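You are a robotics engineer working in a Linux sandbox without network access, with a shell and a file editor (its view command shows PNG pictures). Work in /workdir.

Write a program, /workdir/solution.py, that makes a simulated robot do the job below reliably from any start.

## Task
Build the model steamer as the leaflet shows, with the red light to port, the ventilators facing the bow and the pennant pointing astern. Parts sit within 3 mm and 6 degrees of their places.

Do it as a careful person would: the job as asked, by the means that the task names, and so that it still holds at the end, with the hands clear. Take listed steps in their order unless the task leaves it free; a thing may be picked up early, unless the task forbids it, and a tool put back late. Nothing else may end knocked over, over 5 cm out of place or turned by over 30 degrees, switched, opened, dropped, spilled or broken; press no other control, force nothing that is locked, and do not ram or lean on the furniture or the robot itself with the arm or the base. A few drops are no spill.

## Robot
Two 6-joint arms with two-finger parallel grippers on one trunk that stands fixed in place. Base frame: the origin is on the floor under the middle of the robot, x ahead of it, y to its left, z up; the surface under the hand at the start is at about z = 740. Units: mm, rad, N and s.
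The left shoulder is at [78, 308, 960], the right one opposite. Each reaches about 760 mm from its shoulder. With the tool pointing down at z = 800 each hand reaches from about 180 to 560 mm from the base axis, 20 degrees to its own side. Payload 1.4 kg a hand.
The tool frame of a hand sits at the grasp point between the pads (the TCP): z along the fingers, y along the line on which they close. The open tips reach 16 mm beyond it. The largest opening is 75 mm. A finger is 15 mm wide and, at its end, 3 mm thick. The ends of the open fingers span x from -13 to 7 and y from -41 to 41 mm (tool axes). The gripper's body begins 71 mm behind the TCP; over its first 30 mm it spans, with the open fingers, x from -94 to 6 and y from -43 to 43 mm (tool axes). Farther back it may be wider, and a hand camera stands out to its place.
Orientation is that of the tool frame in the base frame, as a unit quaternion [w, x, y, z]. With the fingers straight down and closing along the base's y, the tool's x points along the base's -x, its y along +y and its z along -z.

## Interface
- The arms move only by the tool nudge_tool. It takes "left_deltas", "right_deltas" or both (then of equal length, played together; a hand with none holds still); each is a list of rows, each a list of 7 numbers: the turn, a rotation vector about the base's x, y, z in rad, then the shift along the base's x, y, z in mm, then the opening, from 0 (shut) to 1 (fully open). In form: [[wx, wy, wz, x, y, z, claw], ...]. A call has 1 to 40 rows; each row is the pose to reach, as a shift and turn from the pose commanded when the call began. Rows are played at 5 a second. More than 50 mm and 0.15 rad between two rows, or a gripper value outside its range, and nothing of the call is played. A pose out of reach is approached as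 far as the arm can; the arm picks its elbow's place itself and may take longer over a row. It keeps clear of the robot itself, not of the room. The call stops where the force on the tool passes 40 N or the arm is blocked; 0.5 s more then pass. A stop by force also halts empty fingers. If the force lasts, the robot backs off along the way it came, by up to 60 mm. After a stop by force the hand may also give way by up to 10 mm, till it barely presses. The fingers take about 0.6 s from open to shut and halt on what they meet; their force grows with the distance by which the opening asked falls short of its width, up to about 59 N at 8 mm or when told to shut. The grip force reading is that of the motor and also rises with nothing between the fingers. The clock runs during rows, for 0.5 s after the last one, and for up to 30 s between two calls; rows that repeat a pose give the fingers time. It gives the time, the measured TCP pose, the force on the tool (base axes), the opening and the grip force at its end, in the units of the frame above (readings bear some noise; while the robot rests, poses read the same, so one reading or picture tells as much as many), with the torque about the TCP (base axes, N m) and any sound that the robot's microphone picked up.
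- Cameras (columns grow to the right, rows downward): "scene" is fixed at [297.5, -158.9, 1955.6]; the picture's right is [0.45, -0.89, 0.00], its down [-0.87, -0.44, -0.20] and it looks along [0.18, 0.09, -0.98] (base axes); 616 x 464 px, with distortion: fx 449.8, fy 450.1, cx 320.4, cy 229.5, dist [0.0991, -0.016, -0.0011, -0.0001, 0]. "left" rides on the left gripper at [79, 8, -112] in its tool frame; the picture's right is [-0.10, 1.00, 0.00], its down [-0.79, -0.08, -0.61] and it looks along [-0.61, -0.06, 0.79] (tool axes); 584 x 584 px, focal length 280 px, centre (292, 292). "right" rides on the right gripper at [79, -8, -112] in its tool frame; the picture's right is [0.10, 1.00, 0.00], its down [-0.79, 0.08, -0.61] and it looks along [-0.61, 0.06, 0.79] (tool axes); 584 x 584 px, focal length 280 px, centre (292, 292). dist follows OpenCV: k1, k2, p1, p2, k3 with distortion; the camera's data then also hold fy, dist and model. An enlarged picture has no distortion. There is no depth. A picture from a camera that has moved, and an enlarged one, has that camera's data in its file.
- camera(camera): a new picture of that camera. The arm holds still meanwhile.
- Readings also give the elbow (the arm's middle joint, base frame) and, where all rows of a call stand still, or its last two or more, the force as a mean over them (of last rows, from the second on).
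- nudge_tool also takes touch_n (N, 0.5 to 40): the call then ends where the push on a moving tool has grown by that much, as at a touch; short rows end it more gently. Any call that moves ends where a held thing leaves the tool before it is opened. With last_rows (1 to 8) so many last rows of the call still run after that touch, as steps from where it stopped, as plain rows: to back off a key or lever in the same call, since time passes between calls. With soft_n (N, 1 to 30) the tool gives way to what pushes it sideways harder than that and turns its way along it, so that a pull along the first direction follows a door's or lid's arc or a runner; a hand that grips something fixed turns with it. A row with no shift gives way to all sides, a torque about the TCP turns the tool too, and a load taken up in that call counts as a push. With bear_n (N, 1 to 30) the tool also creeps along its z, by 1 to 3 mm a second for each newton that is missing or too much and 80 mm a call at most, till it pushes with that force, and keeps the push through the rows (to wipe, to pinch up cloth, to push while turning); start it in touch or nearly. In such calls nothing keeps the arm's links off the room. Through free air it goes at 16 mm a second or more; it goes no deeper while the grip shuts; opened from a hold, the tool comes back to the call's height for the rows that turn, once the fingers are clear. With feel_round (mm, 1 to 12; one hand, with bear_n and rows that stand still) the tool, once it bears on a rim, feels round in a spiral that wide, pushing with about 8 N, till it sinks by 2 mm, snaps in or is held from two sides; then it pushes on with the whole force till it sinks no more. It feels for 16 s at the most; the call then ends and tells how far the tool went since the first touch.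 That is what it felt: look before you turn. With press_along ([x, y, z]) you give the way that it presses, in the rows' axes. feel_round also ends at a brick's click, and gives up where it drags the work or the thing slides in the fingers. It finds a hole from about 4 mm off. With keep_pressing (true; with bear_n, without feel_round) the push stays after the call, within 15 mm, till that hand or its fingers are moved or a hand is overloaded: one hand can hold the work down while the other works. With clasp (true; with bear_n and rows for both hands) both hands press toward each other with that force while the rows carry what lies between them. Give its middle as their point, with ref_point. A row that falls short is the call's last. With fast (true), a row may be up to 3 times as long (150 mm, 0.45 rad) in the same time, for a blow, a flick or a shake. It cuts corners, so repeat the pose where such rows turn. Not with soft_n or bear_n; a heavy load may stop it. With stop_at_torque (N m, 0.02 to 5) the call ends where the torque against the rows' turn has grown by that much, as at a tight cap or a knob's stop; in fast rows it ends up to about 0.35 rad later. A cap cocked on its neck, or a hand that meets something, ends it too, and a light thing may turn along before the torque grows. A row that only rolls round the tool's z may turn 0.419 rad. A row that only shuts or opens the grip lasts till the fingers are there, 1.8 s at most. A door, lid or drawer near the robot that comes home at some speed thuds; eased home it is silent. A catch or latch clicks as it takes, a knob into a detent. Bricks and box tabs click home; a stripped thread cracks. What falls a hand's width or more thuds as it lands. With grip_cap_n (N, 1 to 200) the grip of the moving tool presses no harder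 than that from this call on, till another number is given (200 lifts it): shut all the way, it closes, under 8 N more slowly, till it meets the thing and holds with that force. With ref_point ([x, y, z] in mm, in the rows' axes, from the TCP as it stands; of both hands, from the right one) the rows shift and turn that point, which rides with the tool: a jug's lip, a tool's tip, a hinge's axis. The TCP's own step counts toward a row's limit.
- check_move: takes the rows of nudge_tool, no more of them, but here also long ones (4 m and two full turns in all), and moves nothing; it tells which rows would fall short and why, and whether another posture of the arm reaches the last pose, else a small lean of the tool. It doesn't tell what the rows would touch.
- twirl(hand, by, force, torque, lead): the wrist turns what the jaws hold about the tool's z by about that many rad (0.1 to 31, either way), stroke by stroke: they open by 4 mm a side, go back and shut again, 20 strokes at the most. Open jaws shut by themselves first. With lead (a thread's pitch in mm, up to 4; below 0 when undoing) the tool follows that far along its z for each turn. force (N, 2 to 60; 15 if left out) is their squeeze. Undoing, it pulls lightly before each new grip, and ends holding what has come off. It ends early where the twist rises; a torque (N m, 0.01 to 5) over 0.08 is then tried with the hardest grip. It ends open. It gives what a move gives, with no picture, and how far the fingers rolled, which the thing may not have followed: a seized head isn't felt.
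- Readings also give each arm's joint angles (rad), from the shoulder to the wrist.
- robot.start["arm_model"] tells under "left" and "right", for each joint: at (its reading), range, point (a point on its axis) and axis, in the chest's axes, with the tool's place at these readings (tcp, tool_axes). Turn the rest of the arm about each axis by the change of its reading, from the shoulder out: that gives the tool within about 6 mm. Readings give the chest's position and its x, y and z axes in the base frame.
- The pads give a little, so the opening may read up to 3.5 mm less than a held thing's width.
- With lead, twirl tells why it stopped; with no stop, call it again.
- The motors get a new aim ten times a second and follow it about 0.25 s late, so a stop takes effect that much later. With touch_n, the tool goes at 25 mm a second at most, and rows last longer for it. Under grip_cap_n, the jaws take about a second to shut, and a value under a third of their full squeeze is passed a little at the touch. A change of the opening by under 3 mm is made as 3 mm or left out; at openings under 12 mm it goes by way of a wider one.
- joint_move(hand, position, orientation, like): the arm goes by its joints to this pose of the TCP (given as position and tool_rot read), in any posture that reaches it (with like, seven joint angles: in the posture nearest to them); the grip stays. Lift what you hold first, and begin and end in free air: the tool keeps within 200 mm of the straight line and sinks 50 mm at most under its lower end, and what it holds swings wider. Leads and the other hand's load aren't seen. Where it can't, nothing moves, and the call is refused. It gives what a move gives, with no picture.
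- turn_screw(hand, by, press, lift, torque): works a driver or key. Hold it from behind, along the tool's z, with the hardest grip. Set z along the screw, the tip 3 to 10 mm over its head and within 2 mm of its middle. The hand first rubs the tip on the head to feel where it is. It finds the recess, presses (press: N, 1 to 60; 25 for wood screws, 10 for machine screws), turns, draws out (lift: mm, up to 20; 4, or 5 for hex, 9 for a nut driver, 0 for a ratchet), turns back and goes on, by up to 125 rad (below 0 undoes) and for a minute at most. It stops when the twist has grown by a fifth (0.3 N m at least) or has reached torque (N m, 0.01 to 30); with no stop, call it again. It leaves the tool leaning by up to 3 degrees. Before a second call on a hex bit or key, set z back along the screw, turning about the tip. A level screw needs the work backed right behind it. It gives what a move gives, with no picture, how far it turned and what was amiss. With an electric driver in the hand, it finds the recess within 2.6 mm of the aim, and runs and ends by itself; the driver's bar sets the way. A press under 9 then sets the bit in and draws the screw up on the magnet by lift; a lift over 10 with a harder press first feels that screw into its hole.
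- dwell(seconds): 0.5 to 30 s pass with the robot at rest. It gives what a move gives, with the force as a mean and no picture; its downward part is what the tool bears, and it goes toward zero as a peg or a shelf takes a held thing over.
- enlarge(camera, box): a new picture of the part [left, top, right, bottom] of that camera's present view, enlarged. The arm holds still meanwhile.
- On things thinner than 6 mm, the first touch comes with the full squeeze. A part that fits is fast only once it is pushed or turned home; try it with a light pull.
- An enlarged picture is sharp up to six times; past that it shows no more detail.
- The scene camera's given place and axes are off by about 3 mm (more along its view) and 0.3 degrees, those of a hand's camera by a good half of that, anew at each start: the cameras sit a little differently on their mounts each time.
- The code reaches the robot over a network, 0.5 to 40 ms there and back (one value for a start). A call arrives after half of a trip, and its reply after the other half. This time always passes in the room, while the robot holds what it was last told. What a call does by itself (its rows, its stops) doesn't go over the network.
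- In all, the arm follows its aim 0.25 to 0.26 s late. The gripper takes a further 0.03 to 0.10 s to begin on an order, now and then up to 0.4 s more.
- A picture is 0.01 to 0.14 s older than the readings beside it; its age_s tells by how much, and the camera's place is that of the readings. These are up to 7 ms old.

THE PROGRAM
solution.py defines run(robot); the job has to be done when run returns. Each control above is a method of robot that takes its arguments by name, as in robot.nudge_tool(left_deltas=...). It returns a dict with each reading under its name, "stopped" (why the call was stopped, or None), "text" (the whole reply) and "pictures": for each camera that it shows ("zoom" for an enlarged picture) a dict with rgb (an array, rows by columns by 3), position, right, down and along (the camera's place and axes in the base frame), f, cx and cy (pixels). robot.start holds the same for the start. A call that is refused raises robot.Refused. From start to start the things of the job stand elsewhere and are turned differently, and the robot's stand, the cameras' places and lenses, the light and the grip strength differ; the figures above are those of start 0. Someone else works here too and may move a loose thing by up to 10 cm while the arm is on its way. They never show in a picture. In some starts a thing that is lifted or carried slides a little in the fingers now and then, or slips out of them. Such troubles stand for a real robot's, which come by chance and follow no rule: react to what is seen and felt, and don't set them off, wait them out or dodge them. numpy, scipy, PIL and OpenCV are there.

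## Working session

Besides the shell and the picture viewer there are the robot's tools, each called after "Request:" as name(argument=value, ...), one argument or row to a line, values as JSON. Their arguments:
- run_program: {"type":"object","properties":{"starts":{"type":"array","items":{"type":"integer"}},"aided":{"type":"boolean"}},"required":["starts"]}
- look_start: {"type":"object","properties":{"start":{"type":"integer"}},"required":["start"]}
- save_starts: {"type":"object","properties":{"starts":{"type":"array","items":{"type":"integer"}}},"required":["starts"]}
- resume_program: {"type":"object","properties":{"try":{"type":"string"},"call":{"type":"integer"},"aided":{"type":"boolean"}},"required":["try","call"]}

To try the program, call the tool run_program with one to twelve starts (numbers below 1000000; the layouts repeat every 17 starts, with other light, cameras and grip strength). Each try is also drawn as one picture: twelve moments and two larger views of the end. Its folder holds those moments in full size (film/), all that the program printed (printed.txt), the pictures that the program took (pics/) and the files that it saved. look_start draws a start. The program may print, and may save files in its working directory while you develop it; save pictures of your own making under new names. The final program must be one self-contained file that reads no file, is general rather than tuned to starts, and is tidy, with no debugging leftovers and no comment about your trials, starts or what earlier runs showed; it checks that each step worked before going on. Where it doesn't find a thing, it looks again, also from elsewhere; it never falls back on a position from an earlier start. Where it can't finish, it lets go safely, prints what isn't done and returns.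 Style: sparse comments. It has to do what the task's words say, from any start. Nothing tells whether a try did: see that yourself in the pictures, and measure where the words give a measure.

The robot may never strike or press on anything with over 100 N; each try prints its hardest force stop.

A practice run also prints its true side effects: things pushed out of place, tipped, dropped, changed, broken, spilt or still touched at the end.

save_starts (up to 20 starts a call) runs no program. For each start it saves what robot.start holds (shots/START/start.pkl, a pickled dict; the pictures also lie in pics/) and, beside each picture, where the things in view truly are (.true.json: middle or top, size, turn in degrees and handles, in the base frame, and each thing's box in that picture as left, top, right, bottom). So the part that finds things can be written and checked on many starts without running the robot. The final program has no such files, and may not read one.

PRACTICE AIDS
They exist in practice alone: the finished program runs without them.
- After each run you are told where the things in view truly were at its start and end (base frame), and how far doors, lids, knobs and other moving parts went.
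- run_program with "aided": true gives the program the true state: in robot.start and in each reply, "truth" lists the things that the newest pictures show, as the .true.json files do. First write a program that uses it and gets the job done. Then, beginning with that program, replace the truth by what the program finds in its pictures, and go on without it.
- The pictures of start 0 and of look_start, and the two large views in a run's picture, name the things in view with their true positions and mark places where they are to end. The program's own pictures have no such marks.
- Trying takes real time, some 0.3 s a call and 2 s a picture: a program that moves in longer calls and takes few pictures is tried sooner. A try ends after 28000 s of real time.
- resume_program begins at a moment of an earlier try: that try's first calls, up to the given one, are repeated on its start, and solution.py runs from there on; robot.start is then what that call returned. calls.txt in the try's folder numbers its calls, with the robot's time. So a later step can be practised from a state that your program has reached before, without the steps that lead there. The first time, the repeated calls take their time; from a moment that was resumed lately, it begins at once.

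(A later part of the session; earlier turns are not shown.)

```bash
cd /workdir && cat src/i_search.py src/j_plan.py
```

```text
# ---------------------------------------------------------------- searching for the parts


class View:
    """A picture, what hid the table in it, and the odds of each colour against the bare table or mat."""

    HIDDEN, ELSEWHERE, ON_TABLE, ON_MAT = range(4)

    def __init__(self, site, pic):
        self.pic = pic
        self.scale = pic.f / norm(view_centre(site, pic) - pic.T[:3, 3])
        self.open = np.ones(pic.size[::-1], np.uint8)
        self.paint(apply(site.ship, box(*TABLE, -10, -10)), self.ON_TABLE)
        self.paint(apply(site.ship, box(*MAT, 0, 0)), self.ON_MAT)
        self.cover([(site.belly, site.ship), (site.easel, site.ship), (site.ship_parts, site.ship)], self.ELSEWHERE)
        self.cover([body[:2] for body in pic.fingers()])
        logs = np.log(pic.rgb + 6)
        feature = np.dstack([logs[..., 0] - logs[..., 1], logs[..., 2] - logs[..., 1], logs.mean(2)])
        casts = np.vstack([np.zeros((300, 3)), *[feature[::6, ::6][self.open[::6, ::6] == where] - COLOURS[colour][0]
                                                 for where, colour in ((self.ON_TABLE, 'wood'), (self.ON_MAT, 'mat'))]])
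        feature -= np.clip(np.median(casts[norm(casts[:, :2], axis=1) < 0.17], 0), -0.15, 0.15).astype(np.float32)
        like = np.array([-0.5 * (((feature - np.float32(mean)) / np.float32(vary)) ** 2).sum(2) - math.log(np.prod(vary))
                         for mean, vary in COLOURS.values()])
        like[-2] -= np.where(self.open == self.ON_TABLE, 1, 20)
        self.odds = (np.clip(like - np.maximum(like[-4:].max(0), 0.5), -3, 3) * 40).astype(np.int8)

    def paint(self, points, value):
        depth = (points - self.pic.T[:3, 3]) @ self.pic.T[:3, 2] - 20
        cut = [(points[i] * depth[j] - points[j] * depth[i]) / (depth[j] - depth[i])
               for i in np.flatnonzero(depth <= 0) for j in np.flatnonzero(depth > 0)]
        points = np.array([*points[depth > 0], *cut])
        if len(points) > 2:
            corners = cv2.convexHull(np.round(self.pic.project(points)[0]).astype(np.int32))
            cv2.fillConvexPoly(self.open, corners, value)
            cv2.polylines(self.open, [corners], True, value, 3)

    def cover(self, bodies, value=HIDDEN):
        for shape, T in bodies:
            for points in shape.solids:
                self.paint(apply(T, points), value)

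    def match(self, shape, Ts, chosen):
        """For each pose: the pixels that speak for it less those against, the open pixels, and all its pixels."""
        pic = self.pic
        R = Ts[:, :3, :3].transpose(0, 2, 1)
        P = shape.skin[chosen] @ R + Ts[:, None, :3, 3]
        uv, depth = pic.project(P)
        facing = ((pic.T[:3, 3] - P) * (shape.skin_normal[chosen] @ R)).sum(2)
        area = np.maximum(facing, 0) * pic.f ** 2 / np.maximum(depth, 30) ** 3
        u, v = np.clip(uv + 0.5, 0, pic.size - 1).astype(int).transpose(2, 0, 1)
        seen = area * pic.inside(uv, 0) * (self.open[v, u] != self.HIDDEN)
        return (seen * self.odds[shape.skin_colour[chosen], v, u]).sum(1) / 120, seen.sum(1), area.sum(1)

    def seeds(self, kind):
        """Pixels around which the kind's colours gather, and how strongly."""
        shape = kind.shape
        shares = np.bincount(shape.skin_colour, 1.2 + shape.skin_normal[:, 2])
        shares = shares / shares.sum()
        blur = self.scale * np.sort(shape.high - shape.low)[1:].mean() / 3.5
        shrink = max(1, int(blur / 2.5))
        found = 0
        for colour in np.flatnonzero(shares > 0.04):
            dense = cv2.blur(np.maximum(self.odds[colour], 0) * (self.open >= self.ON_TABLE) / np.float32(120), (shrink, shrink))
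            near, far = (cv2.GaussianBlur(dense[::shrink, ::shrink], (0, 0), k * blur / shrink) for k in (1, 3))
            found = found + np.sqrt(shares[colour] * np.clip(near - 0.7 * far, 0, shares[colour]))
        peaks = np.argwhere((found >= cv2.dilate(found, np.ones((9, 9)))) & (found > 0.22))
        return [(found[v, u], np.array([u, v]) * shrink) for v, u in peaks]


def best_views(views, shape, T, count):
    """The views that show most of a body, each from another place."""
    seen = [view.match(shape, T[None], slice(0, 200))[1:] for view in views]
    chosen = []
    for i in np.argsort([-part[0] ** 2 / max(whole[0], 1e-6) for part, whole in seen]):
        fresh = all(view.pic.f != views[i].pic.f or norm(view.pic.T - views[i].pic.T) > 5 for view in chosen)
        if fresh and len(chosen) < count and seen[i][0][0] > 0.4 * seen[i][1][0] > 0:
            chosen.append(views[i])
    return chosen


def laid(kind, Rs, places, ground):
    """Poses with these turns, the middle over these places, lowered onto the ground."""
    Ts = np.tile(np.eye(4), (len(Rs), 1, 1))
    Ts[:, :3, :3] = Rs
    Ts[:, :2, 3] = places - (Rs @ kind.shape.centre)[:, :2]
    P = kind.rim @ Rs.transpose(0, 2, 1) + Ts[:, None, :3, 3]
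    Ts[:, 2, 3] = (ground.heights.ravel()[ground.cells(P)] - P[..., 2]).max(1)
    return Ts


def guesses(site, views, kind, place, ray, ground):
    """For each way of lying, the poses near a line of sight in which the kind's colours match the views best."""
    shape, yaws = kind.shape, [rz(a * DEG) for a in range(0, 360, 15)]
    groups = [[R @ rest[:3, :3] for R in yaws[:1 if kind.round and abs(rest[2, 2]) > 0.99 else None]] for rest in kind.rests]
    x, y, _ = apply(inv(site.ship), place)
    for distance, outward in ((x - MAT[0], 180), (MAT[1] - x, 0), (y - MAT[2], -90), (MAT[3] - y, 90)):
        if abs(distance) < shape.radius:
            turn = site.ship[:3, :3] @ rz(outward * DEG)
            steepest = min(30 * DEG, 16 / shape.radius)
            groups += [[turn @ ry(k * steepest) @ turn.T @ R for R in groups[0]] for k in (0.5, 1)]
    views = best_views(views, shape, pose(place - shape.centre), 2)
    step, found = 0.22 * shape.radius, []
    grid = np.array(list(itertools.product((-2, -1, 0, 1, 2), repeat=2))) * step
    moves = np.array(list(itertools.product((-1, 0, 1), repeat=3)))
    for Rs in groups if views else []:
        height = apply(laid(kind, np.array(Rs[:1]), place[:2], ground)[0], shape.centre)[2]
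        middle = place + ray * (height - place[2]) / ray[2]
        Rs, places = np.repeat(Rs, len(grid), 0), np.tile(middle[:2] + grid, (len(Rs), 1))
        for size, keep, samples in ((0.5, 6, 80), (0.3, 4, 250), (0.2, 3, 400), (0.1, 3, 400), (0, 2, 400)):
            Ts = laid(kind, Rs, places, ground)
            scores = sum(view.match(shape, Ts, slice(0, samples))[0] for view in views)
            best = []
            for i in np.argsort(-scores)[:150]:
                if len(best) < keep and not (best and kind.apart(Ts[i], Ts[best]).min() < 0.4 * shape.radius):
                    best.append(i)
            spins = np.array([rz(m * size * 15 * DEG) for m in moves[:, 2]])
            Rs, places = (spins @ Rs[best, None]).reshape(-1, 3, 3), (places[best, None] + moves[:, :2] * size * step).reshape(-1, 2)
        found += [(scores[i] + 1e9 * (not found), Ts[i]) for i in best]
    return [T for score, T in sorted(found, key=lambda guess: -guess[0])[:7] if score > 0]


class Find:
    """A pose of a part, refined on the views, and how well they bear it out."""

    def __init__(self, site, views, name, T):
        shape = site.kinds[name].shape
        self.name, self.score, self.sure, self.T = name, -np.inf, False, T
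        views, blockers = best_views(views, shape, T, 3), site.blockers(None)
        if not views:
            return
        middle = apply(T, shape.centre)
        self.T = align([view.pic for view in views], [(shape, T)], middle, spread((4, 4, 10), (4, 4, 1.5)), blockers,
                       np.clip(shape.radius / 5, 3.5, 9), most=150, finest=3 / views[0].scale).move @ T
        sums = []
        for view in views:
            fit = align([view.pic], [(shape, self.T)], middle, spread(0.3, 0.7), blockers, 0, most=150, finest=max(0.5, 2.5 / view.scale))
            eye, T = view.pic.T[:3, 3], fit.move @ self.T
            own = np.flatnonzero(unhidden(eye, apply(T, shape.skin[:400]), [(shape, T, 0.0)]))
            shown = own[unhidden(eye, apply(T, shape.skin[own]), blockers)]
            areas = np.r_[view.match(shape, T[None], shown)[:2]], view.match(shape, T[None], own)[2]
            sums.append([*np.r_[areas] * shape.patch * max(1, len(shape.skin) / 400), fit.count * fit.support, fit.count])
        good, seen, whole, hits, count = np.array(sums).T
        self.colour, self.support = good.sum() / max(seen.sum(), 1), hits.sum() / max(count.sum(), 1)
        self.score = (good.sum() + 0.3 * seen.sum()) * self.support * (1 + 0.25 * self.T[2, 2])
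        self.sure = self.colour > 0.1 and self.support > 0.45 and (seen / np.maximum(whole, 1)).max() > 0.55


def candidates(site, views, name, ground):
    kind = site.kinds[name]
    starts, tried = [], []
    if name in RACK_HOLES:
        starts += [site.ship @ pose(RACK_HOLES[name], rz(a * DEG)) for a in range(0, 360, 360 if kind.round else 45)]
    seeds = [(strength * view.scale ** 0.15, view, uv) for view in views for strength, uv in view.seeds(kind)]
    for _, view, uv in sorted(seeds, key=lambda seed: -seed[0]):
        ray = view.pic.rays(uv)
        place = ground.hit(view.pic.T[:3, 3], ray, min(kind.shape.centre[2], 20))
        if len(tried) < 4 and all(norm(place - other) > 0.7 * kind.shape.radius + 5 for other in tried):
            tried.append(place)
            starts += guesses(site, views, kind, place, ray, ground)
    return [find for find in (Find(site, views, name, T) for T in starts) if find.sure]


def discover(site, views, names):
    """Finds parts of these names in the views, the most evident first; adds them to the site."""
    names = list(names)
    ground = site.room(surveyed=True)
    for view in views:
        view.cover([(p.shape, p.T) for p in site.lying()])
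    for wanted in (BIG, set(names), set(names)):
        finds = [find for name in set(names) & set(wanted) for find in candidates(site, views, name, ground)]
        while finds:
            best = max(finds, key=lambda find: find.score)
            part = Part(best.name, site.kinds[best.name], best.T)
            part.find = best
            site.parts.append(part)
            names.remove(best.name)
            for view in views:
                view.cover([(part.shape, part.T)])
            finds = [find for find in finds if find is not best and find.name in names]
            near = [norm(find.T[:3, 3] - part.T[:3, 3]) < 2 * part.shape.radius + 60 for find in finds]
            finds = [Find(site, views, find.name, find.T) if again else find for find, again in zip(finds, near)]
            finds = [find for find in finds if find.sure]
    return names


# ---------------------------------------------------------------- choosing the hand, the grasp and where to change grasp

BACK = 45.0
HOVER = 22.0


class Station:
    """A pose in which a part can stay, how far it slides into it, and the cost of each arm and grasp there."""

    def __init__(self, T, lead=0.0, toll=0.0, step=None):
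        self.T, self.lead, self.toll, self.step = T, lead, toll, step
        self.drop = 0.0 if step is None else np.clip(lead - 5, 0, 8)
        self.after = self
        self.exact, self.cost, self.turn, self.free = False, None, None, None


class Stop:
    """The part's pose at one end of a move, and how wide the hand opens there."""

    def __init__(self, part, station, grasps, arm, g):
        self.station, self.turn, self.free = station, part.kind.same[station.turn[arm, g]], station.free[arm, g]
        self.T, self.cost = station.T @ self.turn, station.cost[arm, g]
        self.opening = np.clip(grasps.width[g] + np.clip(self.free + 1.5, 4, 18), 13, OPEN)


class Move:
    def __init__(self, site, part, grasps, arm, g, start, goal, cost):
        self.part, self.arm, self.grasp, self.width, self.cost = part, site.arms[arm], grasps.T[g], grasps.width[g], cost
        self.start, self.goal = (Stop(part, station, grasps, arm, g) for station in (start, goal))


def reach_cost(site, arm, Ts, station):
    """How awkward these tool poses are, with the ways to them along the fingers and from above."""
    spare = leeway(arm.solve(Ts))
    ok = spare > 1.5
    near = Ts[ok]
    back, raised = near @ pose((0, 0, -BACK)), arm.solve(pose((0, 0, station.lead + HOVER / 2)) @ near)
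    least = np.min([spare[ok], leeway(arm.solve(back)) + 1, leeway(raised) + 1], 0)
    camera = near[:, 2, :3] @ arm.mount[:3, 3]
    from_trunk = site.hand.from_trunk(back)
    cost = np.full(spare.shape, np.inf)
    cost[ok] = np.where((least > 1.5) & (from_trunk > 0), 1 + near[:, 2, 2], np.inf)
    wishes = ((12, least, 6), (80, camera, 60), (30, from_trunk, 25), (66, np.nan_to_num(raised[:, 2]) / DEG, 10 if station.lead > 5 else 24))
    cost[ok] += sum((np.maximum(0, wanted - have) / unit) ** 2 for wanted, have, unit in wishes)
    return cost


def rate(site, part, station, grasps, room=None):
    """Fills in a station's costs; without the room, only the table or the mat counts as an obstacle."""
    Ts = (station.T @ part.kind.same)[:, None] @ grasps.T
    floor = MAT_TOP - MAT_THICK if room else min(MAT_TOP, apply(station.T, part.shape.points)[:, 2].min())
    widths, free = np.ceil(grasps.width / 2) * 2, np.zeros(Ts.shape[:2])
    for width in np.unique(widths):
        some = Ts[:, widths == width]
        free[:, widths == width] = 3 * ((some[..., 2, :3] @ site.hand.corners(width + 2).T).min(-1) + some[..., 2, 3] + station.drop - floor)
    costs = np.full((2, *free.shape), np.inf)
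    for arm, cost in zip(site.arms, costs):
        cost[free > 1] = reach_cost(site, arm, Ts[free > 1], station)
    for width in np.unique(widths) if room else ():
        for back in (0, 15, BACK):
            wanted = np.isfinite(costs.min(0)) & (widths == width) & (free > 0.4)
            some = pose((0, 0, station.drop)) @ Ts[wanted] @ pose((0, 0, -back))
            free[wanted] = np.minimum(free[wanted], 0.1 * back + room.clearance(some, site.hand.points(width + 2), 3))
    costs += np.where(free > 0.4, (np.maximum(0, 12 - free) / 3.5) ** 2 + 4 * (free < 1), np.inf)
    for arm, cost in zip(site.arms, costs) if room else ():
        cost[np.isfinite(cost)] += np.where(room.above(arm.limb(arm.solve(Ts[np.isfinite(cost)]))) > 0, 0, np.inf)
    station.cost, station.turn, station.exact = costs.min(1), costs.argmin(1), room is not None
    station.free = free[station.turn, np.arange(len(widths))]


def free_spots(site, kind, room, T, raised):
    """Stations where the part can lie as in the pose T, on the table or raised on the ship: the roomiest, well apart."""
    X, Y = (np.mgrid[-190:191:5.0, -30:1:5.0] if raised else np.mgrid[-480:481:15.0, -270:10:15.0]).reshape(2, -1)
    middle = apply(T, kind.mass_centre) * (1, 1, 0)
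    places = apply(site.ship, np.c_[X, Y, 0 * X]) * (1, 1, 0)
    points = thinned(apply(T, kind.rim) * (1, 1, 0), kind.shape.radius / 6) - middle
    core = np.vstack([points * min(1.3, 0.3 + 14 / kind.shape.radius), box(-8, 8, -8, 8, 0, 0)])
    under = room.heights.ravel()[room.cells(places[:, None] + core)]
    places[:, 2] = under.max(1)
    places = places[(np.ptp(under, axis=1) < 0.5) & ((places[:, 2] > MAT_TOP + 1) == raised) & (places[:, 2] < MAT_TOP + 110)]
    if not len(places):
        return []
    spare = room.clearance(np.array([pose(place + UP) for place in places]), points, 100)
    others = norm(places[:, None] - [p.middle() for p in site.parts], axis=2)
    spare += (spare > 19) * np.minimum(np.sort(others, 1)[:, 1], 90) / 5
    found = []
    for i in np.argsort(-spare):
        if spare[i] > 7 and len(found) < 12 and all(norm(places[i, :2] - other.T[:2, 3]) > 75 for other in found):
            found.append(Station(shifted(T, places[i] - middle), 0, ((38 - spare[i]) / 20) ** 2 + 4 * raised))
    return found


def sockets(site, part):
    """The pegs and holes that take a part, with their depths."""
    family = next((names for names in (RACK_HOLES, ('red light', 'green light')) if part.name in names), [part.name])
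    found = [(site.seat(k), row[4], row[0]) for k, row in enumerate(LEAFLET) if row[0] in family and site.carrier(k)]
    found += [(site.ship @ pose(hole), 20, name) for name, hole in RACK_HOLES.items() if name in family]
    return [(T, lead, name) for T, lead, name in found if name != 'flagstaff' or part.name == name]


def stopovers(site, part, room, thorough):
    """Places where a part can be set down and taken again."""
    kind, found = part.kind, []
    turns = [pose(R=rz(a * DEG)) for a in range(0, 360, 30)]
    own = turns[:max(1, 12 // len(kind.same))]
    for T, lead, name in sockets(site, part) if kind.round or not kind.pegs_apart else []:
        if all(norm((T - other.T)[:2, 3]) > 8 for other in site.lying(part)):
            found += [Station(T @ turn, lead, (name != part.name) + (T[2, 3] > MAT_TOP + 30)) for turn in own]
    for k, rest in enumerate(kind.rests):
        tipping, on_end = kind.tipping(rest), abs(rest[2, 2]) > 0.99
        if (tipping < 10 * DEG and (on_end or not kind.round)) or (k and part.T[2, 2] > 0.75 and not thorough):
            continue
        for T in [turn @ rest for turn in (own if on_end else turns)]:
            spots = free_spots(site, kind, room, T, False)
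            spots += free_spots(site, kind, room, T, True) if thorough and not k else []
            for station in spots:
                station.toll += 3 * bool(k)
                rocks = thorough and tipping > 15 * DEG and (on_end or not kind.round) and station.T[2, 3] < MAT_TOP + 60
                found += [station, *(tipped(site, kind, station, tipping) if rocks else [])]
    return found


def tipped(site, kind, station, tipping):
    """Stations at which the part is let go on its edge, so that it rocks down onto its face."""
    found = []
    radials = [math.atan2(*(station.T[:3, 3] - arm.foot[:3, 3])[1::-1]) for arm in site.arms]
    ways = [a + b for a in radials for b in (0, math.pi)]
    if not kind.round:
        side = min(station.T[:3, :2].T, key=lambda axis: abs(axis[2]))
        ways = [math.atan2(side[1], side[0]) + k * math.pi / 2 for k in range(4)]
    for way in ways:
        move = twist(np.r_[rz(way)[:, 1] * min(0.6 * tipping, 22 * DEG), 0, 0, 0], station.T[:3, 3])
        rise = apply(station.T, kind.shape.points)[:, 2].min() - apply(move @ station.T, kind.shape.points)[:, 2].min()
        found.append(Station(shifted(move @ station.T, UP * rise), 0, station.toll + 3))
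        found[-1].after = station
    return found


def lead_of(site, part):
    """How far a part has to rise to come free."""
    rises = [T[2, 3] + lead - part.T[2, 3] for T, lead, _ in sockets(site, part) if norm((T - part.T)[:2, 3]) < 6]
    return max([0, *rises]) + 3


def cheapest(site, part, start, seat, stations, grasps, room, toll):
    """The first leg of the cheapest way from start to seat: where it ends, the arm and grasp, and the whole cost."""
    stations = [seat, *stations]
    after = [stations.index(station.after) for station in stations]
    tolls = np.array([toll + station.toll for station in stations])
    for _ in range(80):
        costs = np.array([station.cost for station in stations])
        value = np.r_[0, np.full(len(stations) - 1, np.inf)]
        for _ in range(4):
            onward = costs + value[:, None, None] + grasps.cost
            value[1:] = ((costs + onward.min(0)).min((1, 2))[after] + tolls)[1:]
        chain, here = [], start
        while here is not seat and len(chain) < 5:
            total = here.cost + onward
            k, *index = np.unravel_index(total.argmin(), total.shape)
            chain.append((stations[k], index, total.min()))
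            here = stations[k].after
        rough = {end for station, _, _ in chain for end in (station, station.after) if not end.exact}
        if np.isinf(chain[0][2]):
            break
        if not rough:
            return chain[0]
        for station in rough:
            rate(site, part, station, grasps, room)
    return None


def departure(site, part, room):
    """The grasps for a part and its present station; for a part in hand, that grasp is the only one there."""
    grasps, start = site.grasps(part), Station(part.T, lead_of(site, part))
    for k, arm in enumerate(site.arms):
        if arm.held is part:
            own = in_hand(arm)
            grasps = Grasps(own + list(zip(grasps.T, grasps.width, grasps.cost)))
            size = (2, len(grasps.cost))
            start.cost, start.turn, start.free = np.full(size, np.inf), np.zeros(size, int), np.zeros(size)
            start.cost[k, :len(own)] = 0
            return grasps, start
    rate(site, part, start, grasps, room)
    return grasps, start


def in_hand(arm):
    """The present grasp, also as if the part could be set down a little askew."""
    G = inv(arm.grip)
    across = unit(G[:3, 1] * (1, 1, 0))
    most = 3 if arm.held.kind.pegs_apart else 6
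    return [(pose(R=rotmat((a * across + b * np.cross(UP, across)) * DEG)) @ G, arm.width + 1, 0.15 * (a * a + b * b))
            for a in range(-most, most + 1, 3) for b in range(-most, most + 1, 3) if a * a + b * b < 1.3 * most ** 2]


def narrowed(grasps, stations):
    """The best grasps for each of these stations and a sample of the others; the stations keep only those."""
    rng = np.random.default_rng(0)
    keep = [rng.permutation(len(grasps.cost))[:150]]
    for row in (row for station in stations for row in station.cost + grasps.cost):
        good = np.argsort(row)[:np.isfinite(row).sum()]
        keep += [good[:15], rng.permutation(good[:400])[:45], rng.permutation(good)[:30]]
    keep = np.unique(np.concatenate(keep))
    for station in stations:
        station.cost, station.turn, station.free = (a[:, keep] for a in (station.cost, station.turn, station.free))
    return grasps.only(keep)


def plan(site, part, step):
    """The first move on the cheapest way of a part to its seat."""
    room, seat = site.room(but=part, step=step), Station(site.seat(step), LEAFLET[step][4], step=step)
    grasps, start = departure(site, part, room)
    rate(site, part, seat, grasps, room)
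    toll, least = 4 + 3 * site.stopovers[part.name], sum((s.cost + grasps.cost).min() for s in (start, seat))
    if np.isinf(least):
        return None
    best = cheapest(site, part, start, seat, [], grasps, room, toll)
    if best is None or best[2] > least + toll + 1:
        grasps = narrowed(grasps, [start, seat])
        for thorough in (False, True):
            stations = stopovers(site, part, room, thorough)
            for station in stations:
                rate(site, part, station, grasps)
            best = cheapest(site, part, start, seat, stations, grasps, room, toll) or best
            if best and best[2] < least + 2 * toll + 6:
                break
    return best and Move(site, part, grasps, *best[1], start, best[0], best[2])


def plan_aside(site, part, away_from=None):
    """A move of a part to a free spot."""
    room = site.room(but=part)
    grasps, start = departure(site, part, room)
    grasps = narrowed(grasps, [start])
    stations = [station for station in stopovers(site, part, room, part.T[2, 2] < 0.75) if station.T[2, 3] < MAT_TOP + 70
                and (away_from is None or norm(station.T[:3, 3] - away_from) > 110 + part.shape.radius)]
    for station in stations:
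        rate(site, part, station, grasps)
    for _ in range(60 if stations else 0):
        totals = np.array([start.cost + station.cost + grasps.cost + station.toll for station in stations])
        k, *index = np.unravel_index(totals.argmin(), totals.shape)
        if stations[k].exact and np.isfinite(totals.min()):
            return Move(site, part, grasps, *index, start, stations[k], totals.min())
        rate(site, part, stations[k], grasps, room)
    return None


def revised(site, move):
    """The move for the part as it really sits in the hand, down to the seat if there is room; None if it is too hard now."""
    part, old, k = move.part, move.goal.station, site.arms.index(move.arm)
    room, grasps, options = site.room(but=part, step=old.step), Grasps(in_hand(move.arm)), []
    for drop in {0.0, old.drop}:
        station = Station(old.T, old.lead, old.toll, old.step)
        station.drop, station.after = drop, old.after
        rate(site, part, station, grasps, room)
        costs = station.cost[k] + grasps.cost
        options.append(Move(site, part, grasps, k, costs.argmin(), station, station, costs.min() + 0.8 * bool(drop)))
    best = min(options, key=lambda option: option.cost)
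    best.goal.cost = move.goal.cost
    return best if best.cost < move.goal.cost + 7 else None
```

```bash
cd /workdir && cat src/k_act.py src/l_job.py src/zdev.py
```

```text
# ---------------------------------------------------------------- taking and setting a part


def look(site, arm, point, radius):
    pics = [arm.shoot(), arm.zoom(point, radius)]
    orient(site, arm, pics)
    return pics


def at_rest(kind, T, ground, within=10):
    """The nearest pose in which the part lies flat on the ground, if there is one."""
    ups = np.vstack([kind.same[:, :3, :3] @ rest[2, :3] for rest in kind.rests]) @ T[:3, :3].T
    up = ups[ups[:, 2].argmax()]
    if up[2] < math.cos(within * DEG):
        return None
    turn = rotmat(unit(np.cross(up, UP)) * math.acos(min(1.0, up[2])))
    flat = laid(kind, (turn @ T[:3, :3])[None], apply(T, kind.shape.centre)[:2], ground)[0]
    return flat if abs(apply(flat - T, kind.shape.centre)[2]) < 6 else None


def refit(site, arm, pics, part):
    """Finds a loose part afresh near where it was; if it is not there, it is struck off."""
    site.parts.remove(part)
    ground, view = site.room(surveyed=True), View(site, pics[1])
    middle, eye = part.middle(), view.pic.T[:3, 3]
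    view.cover([(p.shape, p.T) for p in site.lying() if norm(p.middle() - eye) < norm(middle - eye) and p.step is None])
    finds = [Find(site, [view], part.name, T) for T in [part.T, *guesses(site, [view], part.kind, middle, middle - eye, ground)]]
    finds[0].score *= 1.05
    best = max(finds, key=lambda find: (find.sure, find.score))
    mark('refit', name=part.name, finds=[(f.colour, f.support, f.score, f.sure) for f in finds if f.score > -1e9])  #D
    if not best.sure:
        note('  refit', [(round(f.colour, 2), round(f.support, 2), round(f.score)) for f in finds if f.score > -1e9][:4])  #D
        site.mislaid.append(middle)
        site.failed[part.name].append(inv(part.T) @ arm.pose())
        raise Trouble(f'the {part.name} is not where it was')
    T = min(best.T @ part.kind.same, key=lambda T: norm(T[:3, :3] - part.T[:3, :3]))
    tries = [(T, vague(4, 2), 0.0), (at_rest(part.kind, T, ground), vague((0.2, 0.2, 6), (3, 3, 0.2)), 0.06)]
    tries += [(pose(socket[:3, 3], rz(yaw_of(T))), vague((0.7, 0.7, 6), (0.5, 0.5, 0.2)), 0.08)
              for socket, _, _ in sockets(site, part) if norm((socket - T)[:3, 3]) < 6 and T[2, 2] > 0.9]
    middle, blockers = apply(T, part.shape.centre), site.blockers(arm)
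    fits = [(sight(site, arm, pics, [(part.shape, T)], middle, own, blockers, 1.5), T, own, bonus)
            for T, own, bonus in tries if T is not None]
    fit, T, own, _ = max(fits, key=lambda option: option[0].support + option[3])
    mark('refit2', name=part.name, fits=[(f[0].support, f[3]) for f in fits])  #D
    part.T = accept(arm, pics, tempered(fit, pics, middle, part.shape), middle, own) @ T
    site.parts.append(part)


def tempered(fit, pics, middle, shape):
    """Takes from a fit's weight what rests on the size of a small part in the picture."""
    ray = np.r_[0, 0, 0, middle - pics[0].T[:3, 3]] * 0.1 / np.sort(shape.high - shape.low)[1]
    fit.info = np.linalg.solve(np.eye(6) + fit.info @ np.outer(ray, ray), fit.info)
    return fit


def find_held(site, arm, pics):
    """Measures how the held part sits in the fingers, also after it has slid."""
    part, hand = arm.held, arm.pose()
    T, R, pivot = hand @ arm.first_grip, hand[:3, :3], apply(hand, (0, 0, 8))
    blockers, now = site.blockers(None), motion(hand @ arm.grip @ inv(T), pivot)

    def fitted(turn=0, shift=0, twirl=0, reach=2.0):
        start = now + np.r_[(R[:, 1] * turn + R[:, 2] * twirl) * DEG, shift * unit(UP - R[:, 1] * R[2, 1])]
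        prior = spread((5 + abs(twirl), 20, 5 + abs(twirl)), (8, 0.7, 8), R)
        return align(pics, [(part.shape, T)], pivot, prior, blockers, reach, start, 250)

    def merit(fit):
        return fit.support * fit.count ** 0.25
    fits = [fitted(), *[fitted(turn, shift) for turn, shift in ((0, -3), (0, -7), (0, 3), (-6, 0), (6, 0))]]
    if max(fit.support for fit in fits) < 0.55:
        fits += [fitted(turn, shift, 0, 3.0) for turn in (-45, -30, -18, -9, 0, 9, 18, 30, 45) for shift in (-12, -6, 0, 6)]
        fits += [fitted(turn, 0, twirl, 3.0) for turn in (-15, 0, 15) for twirl in (-35, -18, 18, 35)]
    fit = max(fits, key=lambda fit: merit(fit) * (1.02 if fit is fits[0] else 1))
    x = motion(fit.move, pivot)
    mark('held', name=part.name, support=fit.support, count=fit.count, x=np.r_[R.T @ x[:3] / DEG, R.T @ x[3:]], n=len(fits), first=fit is fits[0])  #D
    if fit.support < 0.33 or fit.count < 20:
        note('  held?', round(fit.support, 2), fit.count)  #D
        return False
    middle = apply(fit.move @ T, part.shape.centre)
    slid = 0.7 * norm(np.cross(x[3:], unit(middle - pics[0].T[:3, 3]))) + 4 * norm(x[:3])
    info = tempered(fit, pics, middle, part.shape).info
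    prior = spread(np.hypot((1.5, 3, 1.5), norm(x[:3]) / DEG), (math.hypot(0.8, slid), 0.4, math.hypot(0.8, slid)), R)
    arm.grip = inv(hand) @ twist(np.linalg.solve(prior + info, info @ x), pivot) @ T
    part.T = hand @ arm.grip
    return True


def tolerance(turn, shift, R=np.eye(3)):
    """Scales an error so that these degrees and mm along the axes R count as one."""
    return np.kron(np.eye(2), R.T) / np.r_[np.broadcast_to(turn, 3) * DEG, np.broadcast_to(shift, 3)][:, None]


def let_go(arm, opening):
    if arm.held:
        arm.held.T, arm.held = arm.pose() @ arm.grip, None
    arm.play([arm.aim], opening)
    arm.glide(arm.pose() @ pose((0, 0, -BACK)))


def pick(site, move):
    """Takes the part, unless a close look shows that it lies otherwise than planned."""
    arm, part = move.arm, move.part
    planned, rise = move.start.T @ move.grasp, move.start.station.lead
    site.travel(arm, arm.solve(planned @ pose((0, 0, -BACK))), site.room(), move.start.opening)
    refit(site, arm, look(site, arm, part.middle(), max(40, 1.15 * part.shape.radius)), part)
    truth(site, part, 'lying')  #D
    T = part.T @ move.start.turn @ move.grasp
    change, slack = gap(planned, T), np.clip(move.start.free / 2, 2.5, 6)
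    if norm(change[:3]) > 1.5 * slack * DEG or norm(change[3:]) > slack or leeway(arm.solve(T)) < 0:
        note('  changed', change[:3] / DEG, change[3:])  #D
        return False
    spare = (move.start.opening - move.width) / 2
    for back, within in ((24, (3, min(spare / 2, 2.5), 6)), (0, (1.8, min(spare / 1.5, 2.5), 1.8))):
        arm.glide(T @ pose((0, 0, -back)))
        arm.trim(np.eye(4), T @ pose((0, 0, -back)), tolerance(2.5, within, T[:3, :3]), 4)
    off = gap(np.eye(4), inv(T) @ arm.pose())
    if norm(off[3:]) > 5:
        site.failed[part.name].append(move.grasp)
        let_go(arm, None)
        raise Trouble(f'the fingers did not get round the {part.name}')
    leaning = abs(move.grasp[2, 1]) > 0.08 and abs(T[2, 1]) > 0.08
    cap = RNG.choice((8, 16, 30)) if leaning else 200  #D
    arm.play([arm.aim], 0, grip_cap_n=int(cap))
    mark('pick', name=part.name, off=np.r_[off[:3] / DEG, off[3:]], width=arm.width, expected=move.width, cap=cap, lean=T[2, 1])  #D
    if arm.width < max(2.5, 0.6 * move.width - 2) or arm.width > move.width + 5:
        site.failed[part.name].append(move.grasp)
        let_go(arm, move.start.opening)
        raise Trouble(f'the {part.name} is not between the fingers')
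    off = gap(np.eye(4), inv(T) @ arm.pose()) * (0, 1, 0, 1, 0, 1)
    part.T = part.T @ move.start.turn
    arm.held, arm.grip = part, inv(move.grasp @ pose(off[3:], rotmat(off[:3])))
    arm.first_grip, before = arm.grip, arm.pose()
    arm.glide(shifted(before, UP * (rise + HOVER)))
    if not find_held(site, arm, [arm.shoot(), arm.zoom(apply(arm.pose() @ arm.grip, part.shape.centre), max(30, part.shape.radius))]):
        site.failed[part.name].append(move.grasp)
        if rise < 5:
            arm.glide(before)
            let_go(arm, move.start.opening)
            raise Trouble(f'the {part.name} cannot be made out in the fingers')
    return True


def aim_at(site, arm, station, goal):
    """Looks at the held part and at what is to carry it; gives the part's goal as now seen."""
    part = arm.held
    foot = apply(arm.pose(), arm.grip[:3, 3])
    top = min(part.shape.high[2], 45)
    radius = max(38, norm(part.shape.high[:2]) + 12, (norm(foot - goal[:3, 3]) + top) / 2 + 8)
    pics = look(site, arm, (goal[:3, 3] + foot + top * UP) / 2, radius)
    if not find_held(site, arm, pics):
        raise Trouble(f'the {part.name} cannot be made out in the fingers')
    if not station.lead:
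        return goal
    shape, T = site.carrier(station.step) if station.step is not None else (site.slipway, site.ship)
    own = vague(0.1, 0.2) if shape is site.slipway else vague((0.3, 0.3, 1), (0.5, 0.5, 0.25))
    fit = sight(site, arm, pics[1:], [(shape, T)], goal[:3, 3], own, [b for b in site.blockers(arm) if b[0] is not shape], 1.5)
    mark('carrier', name=part.name, support=fit.support, count=fit.count, x=motion(fit.move, goal[:3, 3]))  #D
    return accept(arm, pics, fit, goal[:3, 3], own) @ goal if fit.support > 0.3 and fit.count > 20 else goal


class Search:
    """Where the seat may really lie, about the place where it was seen."""

    def __init__(self, ray):
        self.spots = np.mgrid[-6:6.1:0.5, -6:6.1:0.5].reshape(2, -1).T
        along = self.spots @ ray
        self.chance = (1 + (along / 2.4) ** 2 + ((self.spots ** 2).sum(1) - along ** 2) / 1.7 ** 2) ** -2.5
        self.catch = np.exp(-(norm(self.spots[:, None] - self.spots, axis=2) / 1.7) ** 2)

    def best(self):
        return np.r_[self.spots[(self.catch @ self.chance).argmax()], 0]

    def missed(self, spot):
        self.chance *= 1 - 0.8 * np.exp(-(norm(self.spots - spot, axis=1) / 1.4) ** 4)


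def insert(site, move, planned):
    """Brings the held part onto its pegs or into its hole; where it rests on them, it lifts and tries beside."""
    arm, kind, station = move.arm, move.part.kind, move.goal.station
    lead, grip, goal, search = station.lead, arm.grip, planned, None
    spin = 20 if kind.round else 50 / kind.pegs_apart if kind.pegs_apart else 2

    def foot():
        return apply(arm.pose(), arm.grip[:3, 3])

    def height():
        return foot()[2] - goal[2, 3]
    for attempt in range(10):
        if attempt % 3 == 0:
            arm.glide(shifted(goal, UP * (lead + 9)) @ inv(arm.grip))
            goal = aim_at(site, arm, station, planned)
            if norm(gap(grip, arm.grip)[:3]) > 6 * DEG or norm((arm.grip - grip)[:3, 3]) > 6:
                arm.glide(shifted(arm.pose(), UP * HOVER))
                return False
        search = search or Search(unit((goal - arm.camera())[:2, 3]))
        if height() < lead + 3:
            arm.follow([arm.lowered(height() - lead - 8)], 4.0)
        slope = arm.jacobian(foot())[3:, 1]
        slope /= slope[2]
        within = tolerance((2.5, 2.5, spin), (0.75, 0.75, 4))
        within[3:5, 5] = -slope[:2] / 0.75
        n, aside, force, stir = site.robot.n, search.best(), RNG.choice((1.5, 2.5)), RNG.choice((0, 0.8, 1.6))  #D
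        arm.trim(arm.grip, shifted(goal, UP * (lead - 1) + slope * 9 + aside), within, 6)
        landing = (foot() - goal[:3, 3] - slope * (height() - lead + 1))[:2]
        e0, n = gap(goal, arm.pose() @ arm.grip), site.robot.n - n  #D
        truth(site, move.part, 'hover', arm)  #D
        arm.press(arm.lowered(height() - lead + 7), foot(), force, stir)
        e1 = gap(goal, arm.pose() @ arm.grip)  #D
        mark('peck', name=move.part.name, step=station.step, attempt=attempt, lead=lead, aside=aside, landing=landing, e0=e0, e1=e1, force=force, stir=stir, trims=n, q=arm.q, goal=goal)  #D
        note(f'  peck {attempt} n{n} F{force} s{stir} lead {lead} land', landing.round(1), 'rot', (e0[:3] / DEG).round(1), f'h {e0[5]:.0f} ->', e1[3:].round(1))  #D
        if height() < lead - 2.5 and norm((foot() - goal[:3, 3])[:2]) < 5:
            for _ in range(2):
                q = arm.solve(pose(foot() + UP * max(station.drop - 1 - height(), -20), goal[:3, :3]) @ inv(arm.grip))
                if height() > station.drop + 3 and leeway(q) > -4:
                    arm.press(q, foot(), 1.5, 0.8)
            e3 = gap(goal, arm.pose() @ arm.grip)  #D
            goal = aim_at(site, arm, station, planned)
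            note(f'  in drop {station.drop} h {e3[5]:.1f} seen', (gap(goal, arm.pose() @ arm.grip) / (DEG, DEG, DEG, 1, 1, 1)).round(1))  #D
            if height() < lead - 2.5 and norm((foot() - goal[:3, 3])[:2]) < 3:
                return True
            arm.glide(shifted(arm.pose(), UP * (lead + 9 - height())))
        search.missed(landing)
    arm.glide(shifted(goal, UP * (lead + HOVER)) @ inv(arm.grip))
    site.failed[move.part.name].append(inv(arm.grip))
    move.part.refused = True
    raise Trouble(f'the {move.part.name} does not go home')


def seated(site, arm, pics, part, step):
    """Measures a part on its seat; tells whether it is home and turned the right way."""
    seat = site.seat(step)
    T = min(seat @ part.kind.same, key=lambda T: norm(T[:3, :3] - part.T[:3, :3]))
    own = vague((1.5, 1.5, 1.5 if part.kind.pegs_apart else 8), (0.6, 0.6, 3))
    blockers, lead = site.blockers(arm, [part]), LEAFLET[step][4]
    starts = [np.zeros(6), *[np.r_[0, 0, 0, UP * h] for h in (3, min(6, lead), min(12, lead))]]
    starts += [np.r_[UP * a * DEG, 0, 0, 0] for a in (-30, -12, 12, 30) if len(part.kind.same) == 1 and not part.kind.pegs_apart]
    fits = [sight(site, arm, pics[1:], [(part.shape, T)], T[:3, 3], own, blockers, 1.5, start) for start in starts]
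    fit = max(fits, key=lambda fit: fit.support * fit.count ** 0.25 * (1.06 if fit is fits[0] else 1))
    doubt = arm.doubt(T[:3, 3])
    off = own @ np.linalg.solve(doubt + own, motion(fit.move, T[:3, 3]))
    home = fit.support > 0.3 and fit.count > 15 and off[5] < 1.8 and norm(off[:2]) < 6 * DEG and (part.kind.round or abs(off[2]) < 4 * DEG)
    note(f'  seated {part.name} {home} sup {fit.support:.2f} n {fit.count}', (off / (DEG, DEG, DEG, 1, 1, 1)).round(1))  #D
    part.T, part.step = (T, step) if home else (twist(off, T[:3, 3]) @ T if fit.support > 0.3 else part.T, None)
    return home


def place(site, move):
    """Carries the held part to the move's goal and leaves it there, unless it has slid and needs a new plan."""
    arm, part, station = move.arm, move.part, move.goal.station
    planned, grip = move.goal.T @ move.grasp @ arm.grip, arm.grip
    site.travel(arm, arm.solve(shifted(planned, UP * (station.lead + HOVER)) @ inv(arm.grip)), site.room())
    goal = aim_at(site, arm, station, planned)
    if norm(gap(grip, arm.grip)[:3]) > 3 * DEG or norm((arm.grip - grip)[:3, 3]) > 3:
        note('  slid', gap(grip, arm.grip) / (DEG, DEG, DEG, 1, 1, 1))  #D
        return False
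    if station.lead:
        if not insert(site, move, planned):
            return False
    else:
        arm.glide(shifted(goal, UP * 5) @ inv(arm.grip))
        arm.trim(arm.grip, shifted(goal, UP * 5), tolerance((2, 2, 5), (3, 3, 2.5)), 4)
        arm.follow([arm.lowered(gap(goal, arm.pose() @ arm.grip)[5] + 2.5)], 2.5)
    let_go(arm, move.goal.opening)
    part.refused = False
    if station.step is None:
        site.stopovers[part.name] += 1
        part.T = pose(station.after.T[:3, 3] + (part.T - goal)[:3, 3] * (1, 1, 0) * (not station.lead), (station.after.T @ move.goal.turn)[:3, :3])
    else:
        part.T = move.goal.T
        pics = look(site, arm, part.middle(), max(38, 1.1 * part.shape.radius))
        seated(site, arm, pics, part, station.step)
        truth(site, part, 'placed')  #D
    return True


# ---------------------------------------------------------------- the job


def scene_views(site):
    """Views of the fixed camera with both arms out of the way; the first call also finds the ship."""
    for arm in site.arms:
        site.park(arm)
    whole = Picture(site.robot.camera(camera='scene')['pictures']['scene'])
    if site.ship is None:
        ship, camera, support = find_ship(site, [whole])
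        note('ship', ship[:3, 3], round(yaw_of(ship) / DEG, 1), round(support, 2))  #D
        if support < 0.2:
            raise Trouble('the hull is not in sight')
        site.ship, site.scene = ship, camera @ inv(whole.T)
    whole.T, pics = site.scene @ whole.T, []
    for X in (-380, -20, 340):
        uv = whole.project(apply(site.ship, box(X - 200, X + 200, -300, 200, 0, 30)))[0]
        half = np.minimum(0.44 * (np.ptp(uv, axis=0) / whole.size).max(), 0.5) * whole.size
        centre = np.clip((uv.min(0) + uv.max(0)) / 2, half, whole.size - half)
        reply = site.robot.enlarge(camera='scene', box=[int(v) for v in (*(centre - half), *(centre + half))])
        pics.append(Picture(reply['pictures']['zoom']))
    fit = align(pics, [(shape, T) for shape, T in site.fixtures()], site.ship[:3, 3], spread(1, 8), [(site.belly, site.ship, 0.0)], 6)
    site.scene = inv(fit.move) @ site.scene if fit.support > 0.3 else site.scene
    for pic in pics:
        pic.T = site.scene @ pic.T
    return [View(site, pic) for pic in pics]


def hand_views(site, arm, place, distance, tilt, turn=0):
    """Views of a hand's camera over a place in the ship's axes."""
    room = site.room()
    try:
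        goal = site.viewpoint(arm, apply(site.ship, place), distance, room, tilt, turn)
    except Trouble:
        return []
    site.travel(arm, goal, room, OPEN)
    pics = [arm.shoot(), *[arm.enlarge(np.array([u, 0.25]) * arm.size, arm.size / 4) for u in (0.27, 0.73)]]
    if not arm.fingers_found:
        arm.fingers_found = find_fingers(site, arm, [pics[0], arm.zoom(arm.pose()[:3, 3], 52)])
        for pic in pics:
            arm.mount_picture(pic)
    orient(site, arm, pics)
    return [View(site, pic) for pic in pics]


def missing(site):
    names = [row[0] for row in LEAFLET]
    for part in site.parts:
        names.remove(part.name)
    return names


def survey(site, again):
    """Looks over the whole table and finds the loose parts anew."""
    views = scene_views(site)
    spots = [((-110, -170, 0), 380, 0, 0), ((-380, -190, 0), 380, 0, 0), ((-370, 60, 0), 380, 15, 0), ((-60, 0, 85), 300, 45, 25)]
    if again % 2:
        spots = [((-60, -210, 0), 300, 15, -30), ((-270, -220, 0), 300, 10, 30), ((-460, -150, 0), 300, 10, -30),
                 ((-330, 90, 0), 320, 30, -30), ((-480, 70, 0), 320, 25, 20), ((-110, 30, 85), 300, 20, 0)]
    for arm in site.arms:
        for (X, Y, Z), distance, tilt, turn in spots:
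            views += hand_views(site, arm, (X * arm.side, Y, Z), distance, tilt, turn * arm.side)
        site.park(arm)
    if again:
        site.parts = [part for part in site.parts if part.step is not None]
    site.mislaid = []
    discover(site, views, missing(site))
    site.surveyed = True
    note('survey: missing', missing(site)); survey_truth(site)  #D


def look_around(site, place):
    """Looks for missing parts near a place, from two sides."""
    X, Y, Z = apply(inv(site.ship), place)
    arm, views = site.arms[0 if place[1] > 0 else 1], []
    site.park(site.other(arm))
    for distance, tilt, turn in ((330, 10, 0), (280, 30, 35 * arm.side), (280, 30, -35 * arm.side)):
        views += hand_views(site, arm, (X, Y, min(max(Z - 20, 0), 85)), distance, tilt, turn)
        if not discover(site, views, missing(site)):
            break
    note('look_around: missing', missing(site))  #D


def search(site, name):
    """Looks for a part where things went missing, then everywhere."""
    if site.mislaid:
        look_around(site, site.mislaid.pop())
    elif site.surveys < 8:
        site.surveys += 1
        survey(site, site.surveys)
    else:
        raise Trouble(f'the {name} is not to be found')


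def steady(site):
    """After a trouble: notes a part that has left the fingers, and draws an empty hand back."""
    for arm in site.arms:
        if arm.held:
            arm.read(site.robot.dwell(seconds=1.0))
            if arm.width < 2.5:
                site.parts.remove(arm.held)
                site.mislaid.append(apply(arm.pose() @ arm.grip, arm.held.shape.centre))
                arm.held = None


def next_move(site, step):
    """The cheapest first move of a step, or one that clears the way for it."""
    parts = [arm.held for arm in site.arms if arm.held]
    if parts:
        part = parts[0]
        wanted = part.name == LEAFLET[step][0] and not part.refused
        return wanted and plan(site, part, step) or plan_aside(site, part)
    parts = [part for part in site.parts if part.name == LEAFLET[step][0] and part.step is None]
    moves = [move for move in (plan(site, part, step) for part in parts) if move]
    if moves:
        return min(moves, key=lambda move: move.cost)
    for part in parts:
        others = [p for p in site.parts if p.step is None and p is not part]
        for other in sorted(others, key=lambda p: norm(p.middle() - part.middle()) - p.shape.radius)[:3]:
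            move = norm(other.middle() - part.middle()) < other.shape.radius + 110 and plan_aside(site, other, part.middle())
            if move:
                return move
    return next(filter(None, (plan_aside(site, part, part.middle()) for part in parts)), None)


def do_step(site, step):
    """Tries until the step's part is seen on its seat."""
    name, move = LEAFLET[step][0], None
    site.stopovers[name] = 0
    for _ in range(12):
        if any(part.step == step for part in site.parts):
            return True
        try:
            holder = next((arm for arm in site.arms if arm.held), None)
            if not holder and not any(part.name == name and part.step is None for part in site.parts):
                search(site, name)
                continue
            move = holder and move and not move.part.refused and revised(site, move)
            if holder and not move:
                site.failed[holder.held.name].append(inv(holder.first_grip))
            move = move or next_move(site, step)
            if move is None:
                note('NO PLAN', name)  #D
                return False
            note('STEP', step, 'n', site.robot.n, 'hold' if holder else 'pick', describe(site, move))  #D
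            site.park(site.other(move.arm))
            place(site, move) if holder else pick(site, move)
        except (Trouble, site.robot.Refused) as trouble:
            note('TROUBLE', site.robot.n, trouble)  #D
            steady(site)
    return False


def run(robot):
    site = Site(robot)
    survey(site, 0)
    for step in range(len(LEAFLET)):
        if site.carrier(step):
            do_step(site, step)
    for arm in site.arms:
        site.park(arm)
    undone = [row[0] for step, row in enumerate(LEAFLET) if all(part.step != step for part in site.parts)]
    print('Not in place: ' + ', '.join(undone) if undone else 'The steamer is built.')
import pickle, time, traceback
np.set_printoptions(suppress=True, precision=2, linewidth=200)
LOG = []; SITE = []; RNG = np.random.default_rng(); CAP = 1100
_NOTES = open('notes.txt', 'w')
def note(*a):
    print(*a, file=_NOTES, flush=True)
def watch(site): SITE.append(site)
def snapshot():
    if not SITE: return None
    s = SITE[0]
    return dict(ship=s.ship, scene=s.scene, surveyed=s.surveyed, parts=[(p.name, p.T.copy(), p.step) for p in s.parts],
                arms=[dict(error=a.error.copy(), cov=a.cov.copy(), q=a.q.copy(), lost=a.lost, width=a.width, mount=a.mount, grip=a.grip, first_grip=a.first_grip,
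                           held=s.parts.index(a.held) if a.held in s.parts else None) for a in s.arms])
class Logged:
    def __init__(s, robot):
        s._r = robot; s.start = robot.start; s.truth = {}; s.t = 0; s.n = 0; s.npic = 0; s.Refused = robot.Refused; s.all = []
        s.see(robot.start)
    def see(s, r):
        if 'truth' in r:
            s.truth = r['truth']
            if s.n < 60: s.all += [t for t in r['truth'] if not any(o['name'] == t['name'] and math.dist(o['centre'], t['centre']) < 8 for o in s.all)]
        s.t = r.get('t', s.t)
    def __getattr__(s, name):
        def call(**kw):
            snap = snapshot() if name in ('camera', 'enlarge') else None
            r = getattr(s._r, name)(**kw)
            s.see(r); s.n += 1
            if r.get('pictures'): s.npic += 1
            LOG.append(dict(call=name, kw=kw, n=s.n, snap=snap, pics=list(r.get('pictures') or {}), r={k: v for k, v in r.items() if k not in ('pictures', 'text')}))
            if r.get('stopped'): note('   STOP', s.n, name, r['stopped'])
            if s.n > CAP: raise SystemError('too many calls')
            return r
        return call
def mark(tag, **kw):
    LOG.append(dict(call='mark', tag=tag, pics=[], at=SITE[0].robot.n, **kw))
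NAMES={'long saloon':'saloon','brass binnacle':'binnacle','red side light':'red light','green side light':'green light','cowl ventilator':'ventilator','lookout barrel':'lamp'}
def true_ship(site):
    fm=[t for t in site.robot.all if t['name']=='foremast']
    return pose((fm[0]['centre'][0]+240,fm[0]['centre'][1]+230,750),rz(-math.pi/2)) if fm else None
def truth(site, part, tag, arm=None, pool=None):
    ts=[t for t in (pool or site.robot.truth or []) if NAMES.get(t['name'],t['name'])==part.name]
    S=true_ship(site)
    if not ts or S is None: return
    T=inv(site.ship)@(arm.pose()@arm.grip if arm else part.T);mid=apply(T,part.shape.centre)
    t=min(ts,key=lambda t:norm(apply(inv(S),t['centre'])-mid));c=apply(inv(S),t['centre'])
    dy=0 if part.kind.round or t['tilt']>20 else wrap((t['yaw']*DEG+math.pi/2+math.pi*(part.name=='flagstaff')-yaw_of(T))*len(part.kind.same))/len(part.kind.same)/DEG
    mark('truth',name=part.name,what=tag,d=c-mid,dy=dy,tilt=t['tilt'])
    if norm(c-mid)>(4 if tag=='survey' else 2.5) or abs(dy)>(8 if tag=='survey' else 3) or abs(t['tilt']-tilt_of(T)/DEG)>(8 if tag=='survey' else 3):
        note(f'   truth-belief {tag} {part.name}',(c-mid).round(1),f"dyaw {dy:.0f} tilt {t['tilt']}/{tilt_of(T)/DEG:.0f} at",c.round())
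def survey_truth(site):
    if site.robot.n<70:
        for p in site.parts: truth(site,p,'survey',pool=site.robot.all)
def describe(site,m):
    G=m.grasp;a=m.arm;T0=m.start.T@G;T1=m.goal.T@G
    return f"{m.part.name} {a.hand[0]} w{m.width:.0f} t{180-tilt_of(T0)/DEG:.0f}>{180-tilt_of(T1)/DEG:.0f} ln{math.asin(T1[2,1])/DEG:.0f} e{a.solve(T0)[2]/DEG:.0f}/{a.solve(T1)[2]/DEG:.0f} fr{m.start.free:.0f}/{m.goal.free:.0f} c{m.cost:.0f}"+('' if m.goal.station.step is not None else f' ->{apply(inv(site.ship),m.goal.T[:3,3]).round()}t{tilt_of(m.goal.T)/DEG:.0f}')
_run = run
def run(robot):
    robot = Logged(robot); t0 = time.process_time()
    try:
        (globals().get('main') or _run)(robot)
    except Exception:
        print(traceback.format_exc()[-700:]); note(traceback.format_exc())
    print('calls', robot.n, 'pics', robot.npic, 't', robot.t, 'cpu', round(time.process_time() - t0))
    pickle.dump(LOG, open('log.pkl', 'wb'))
```

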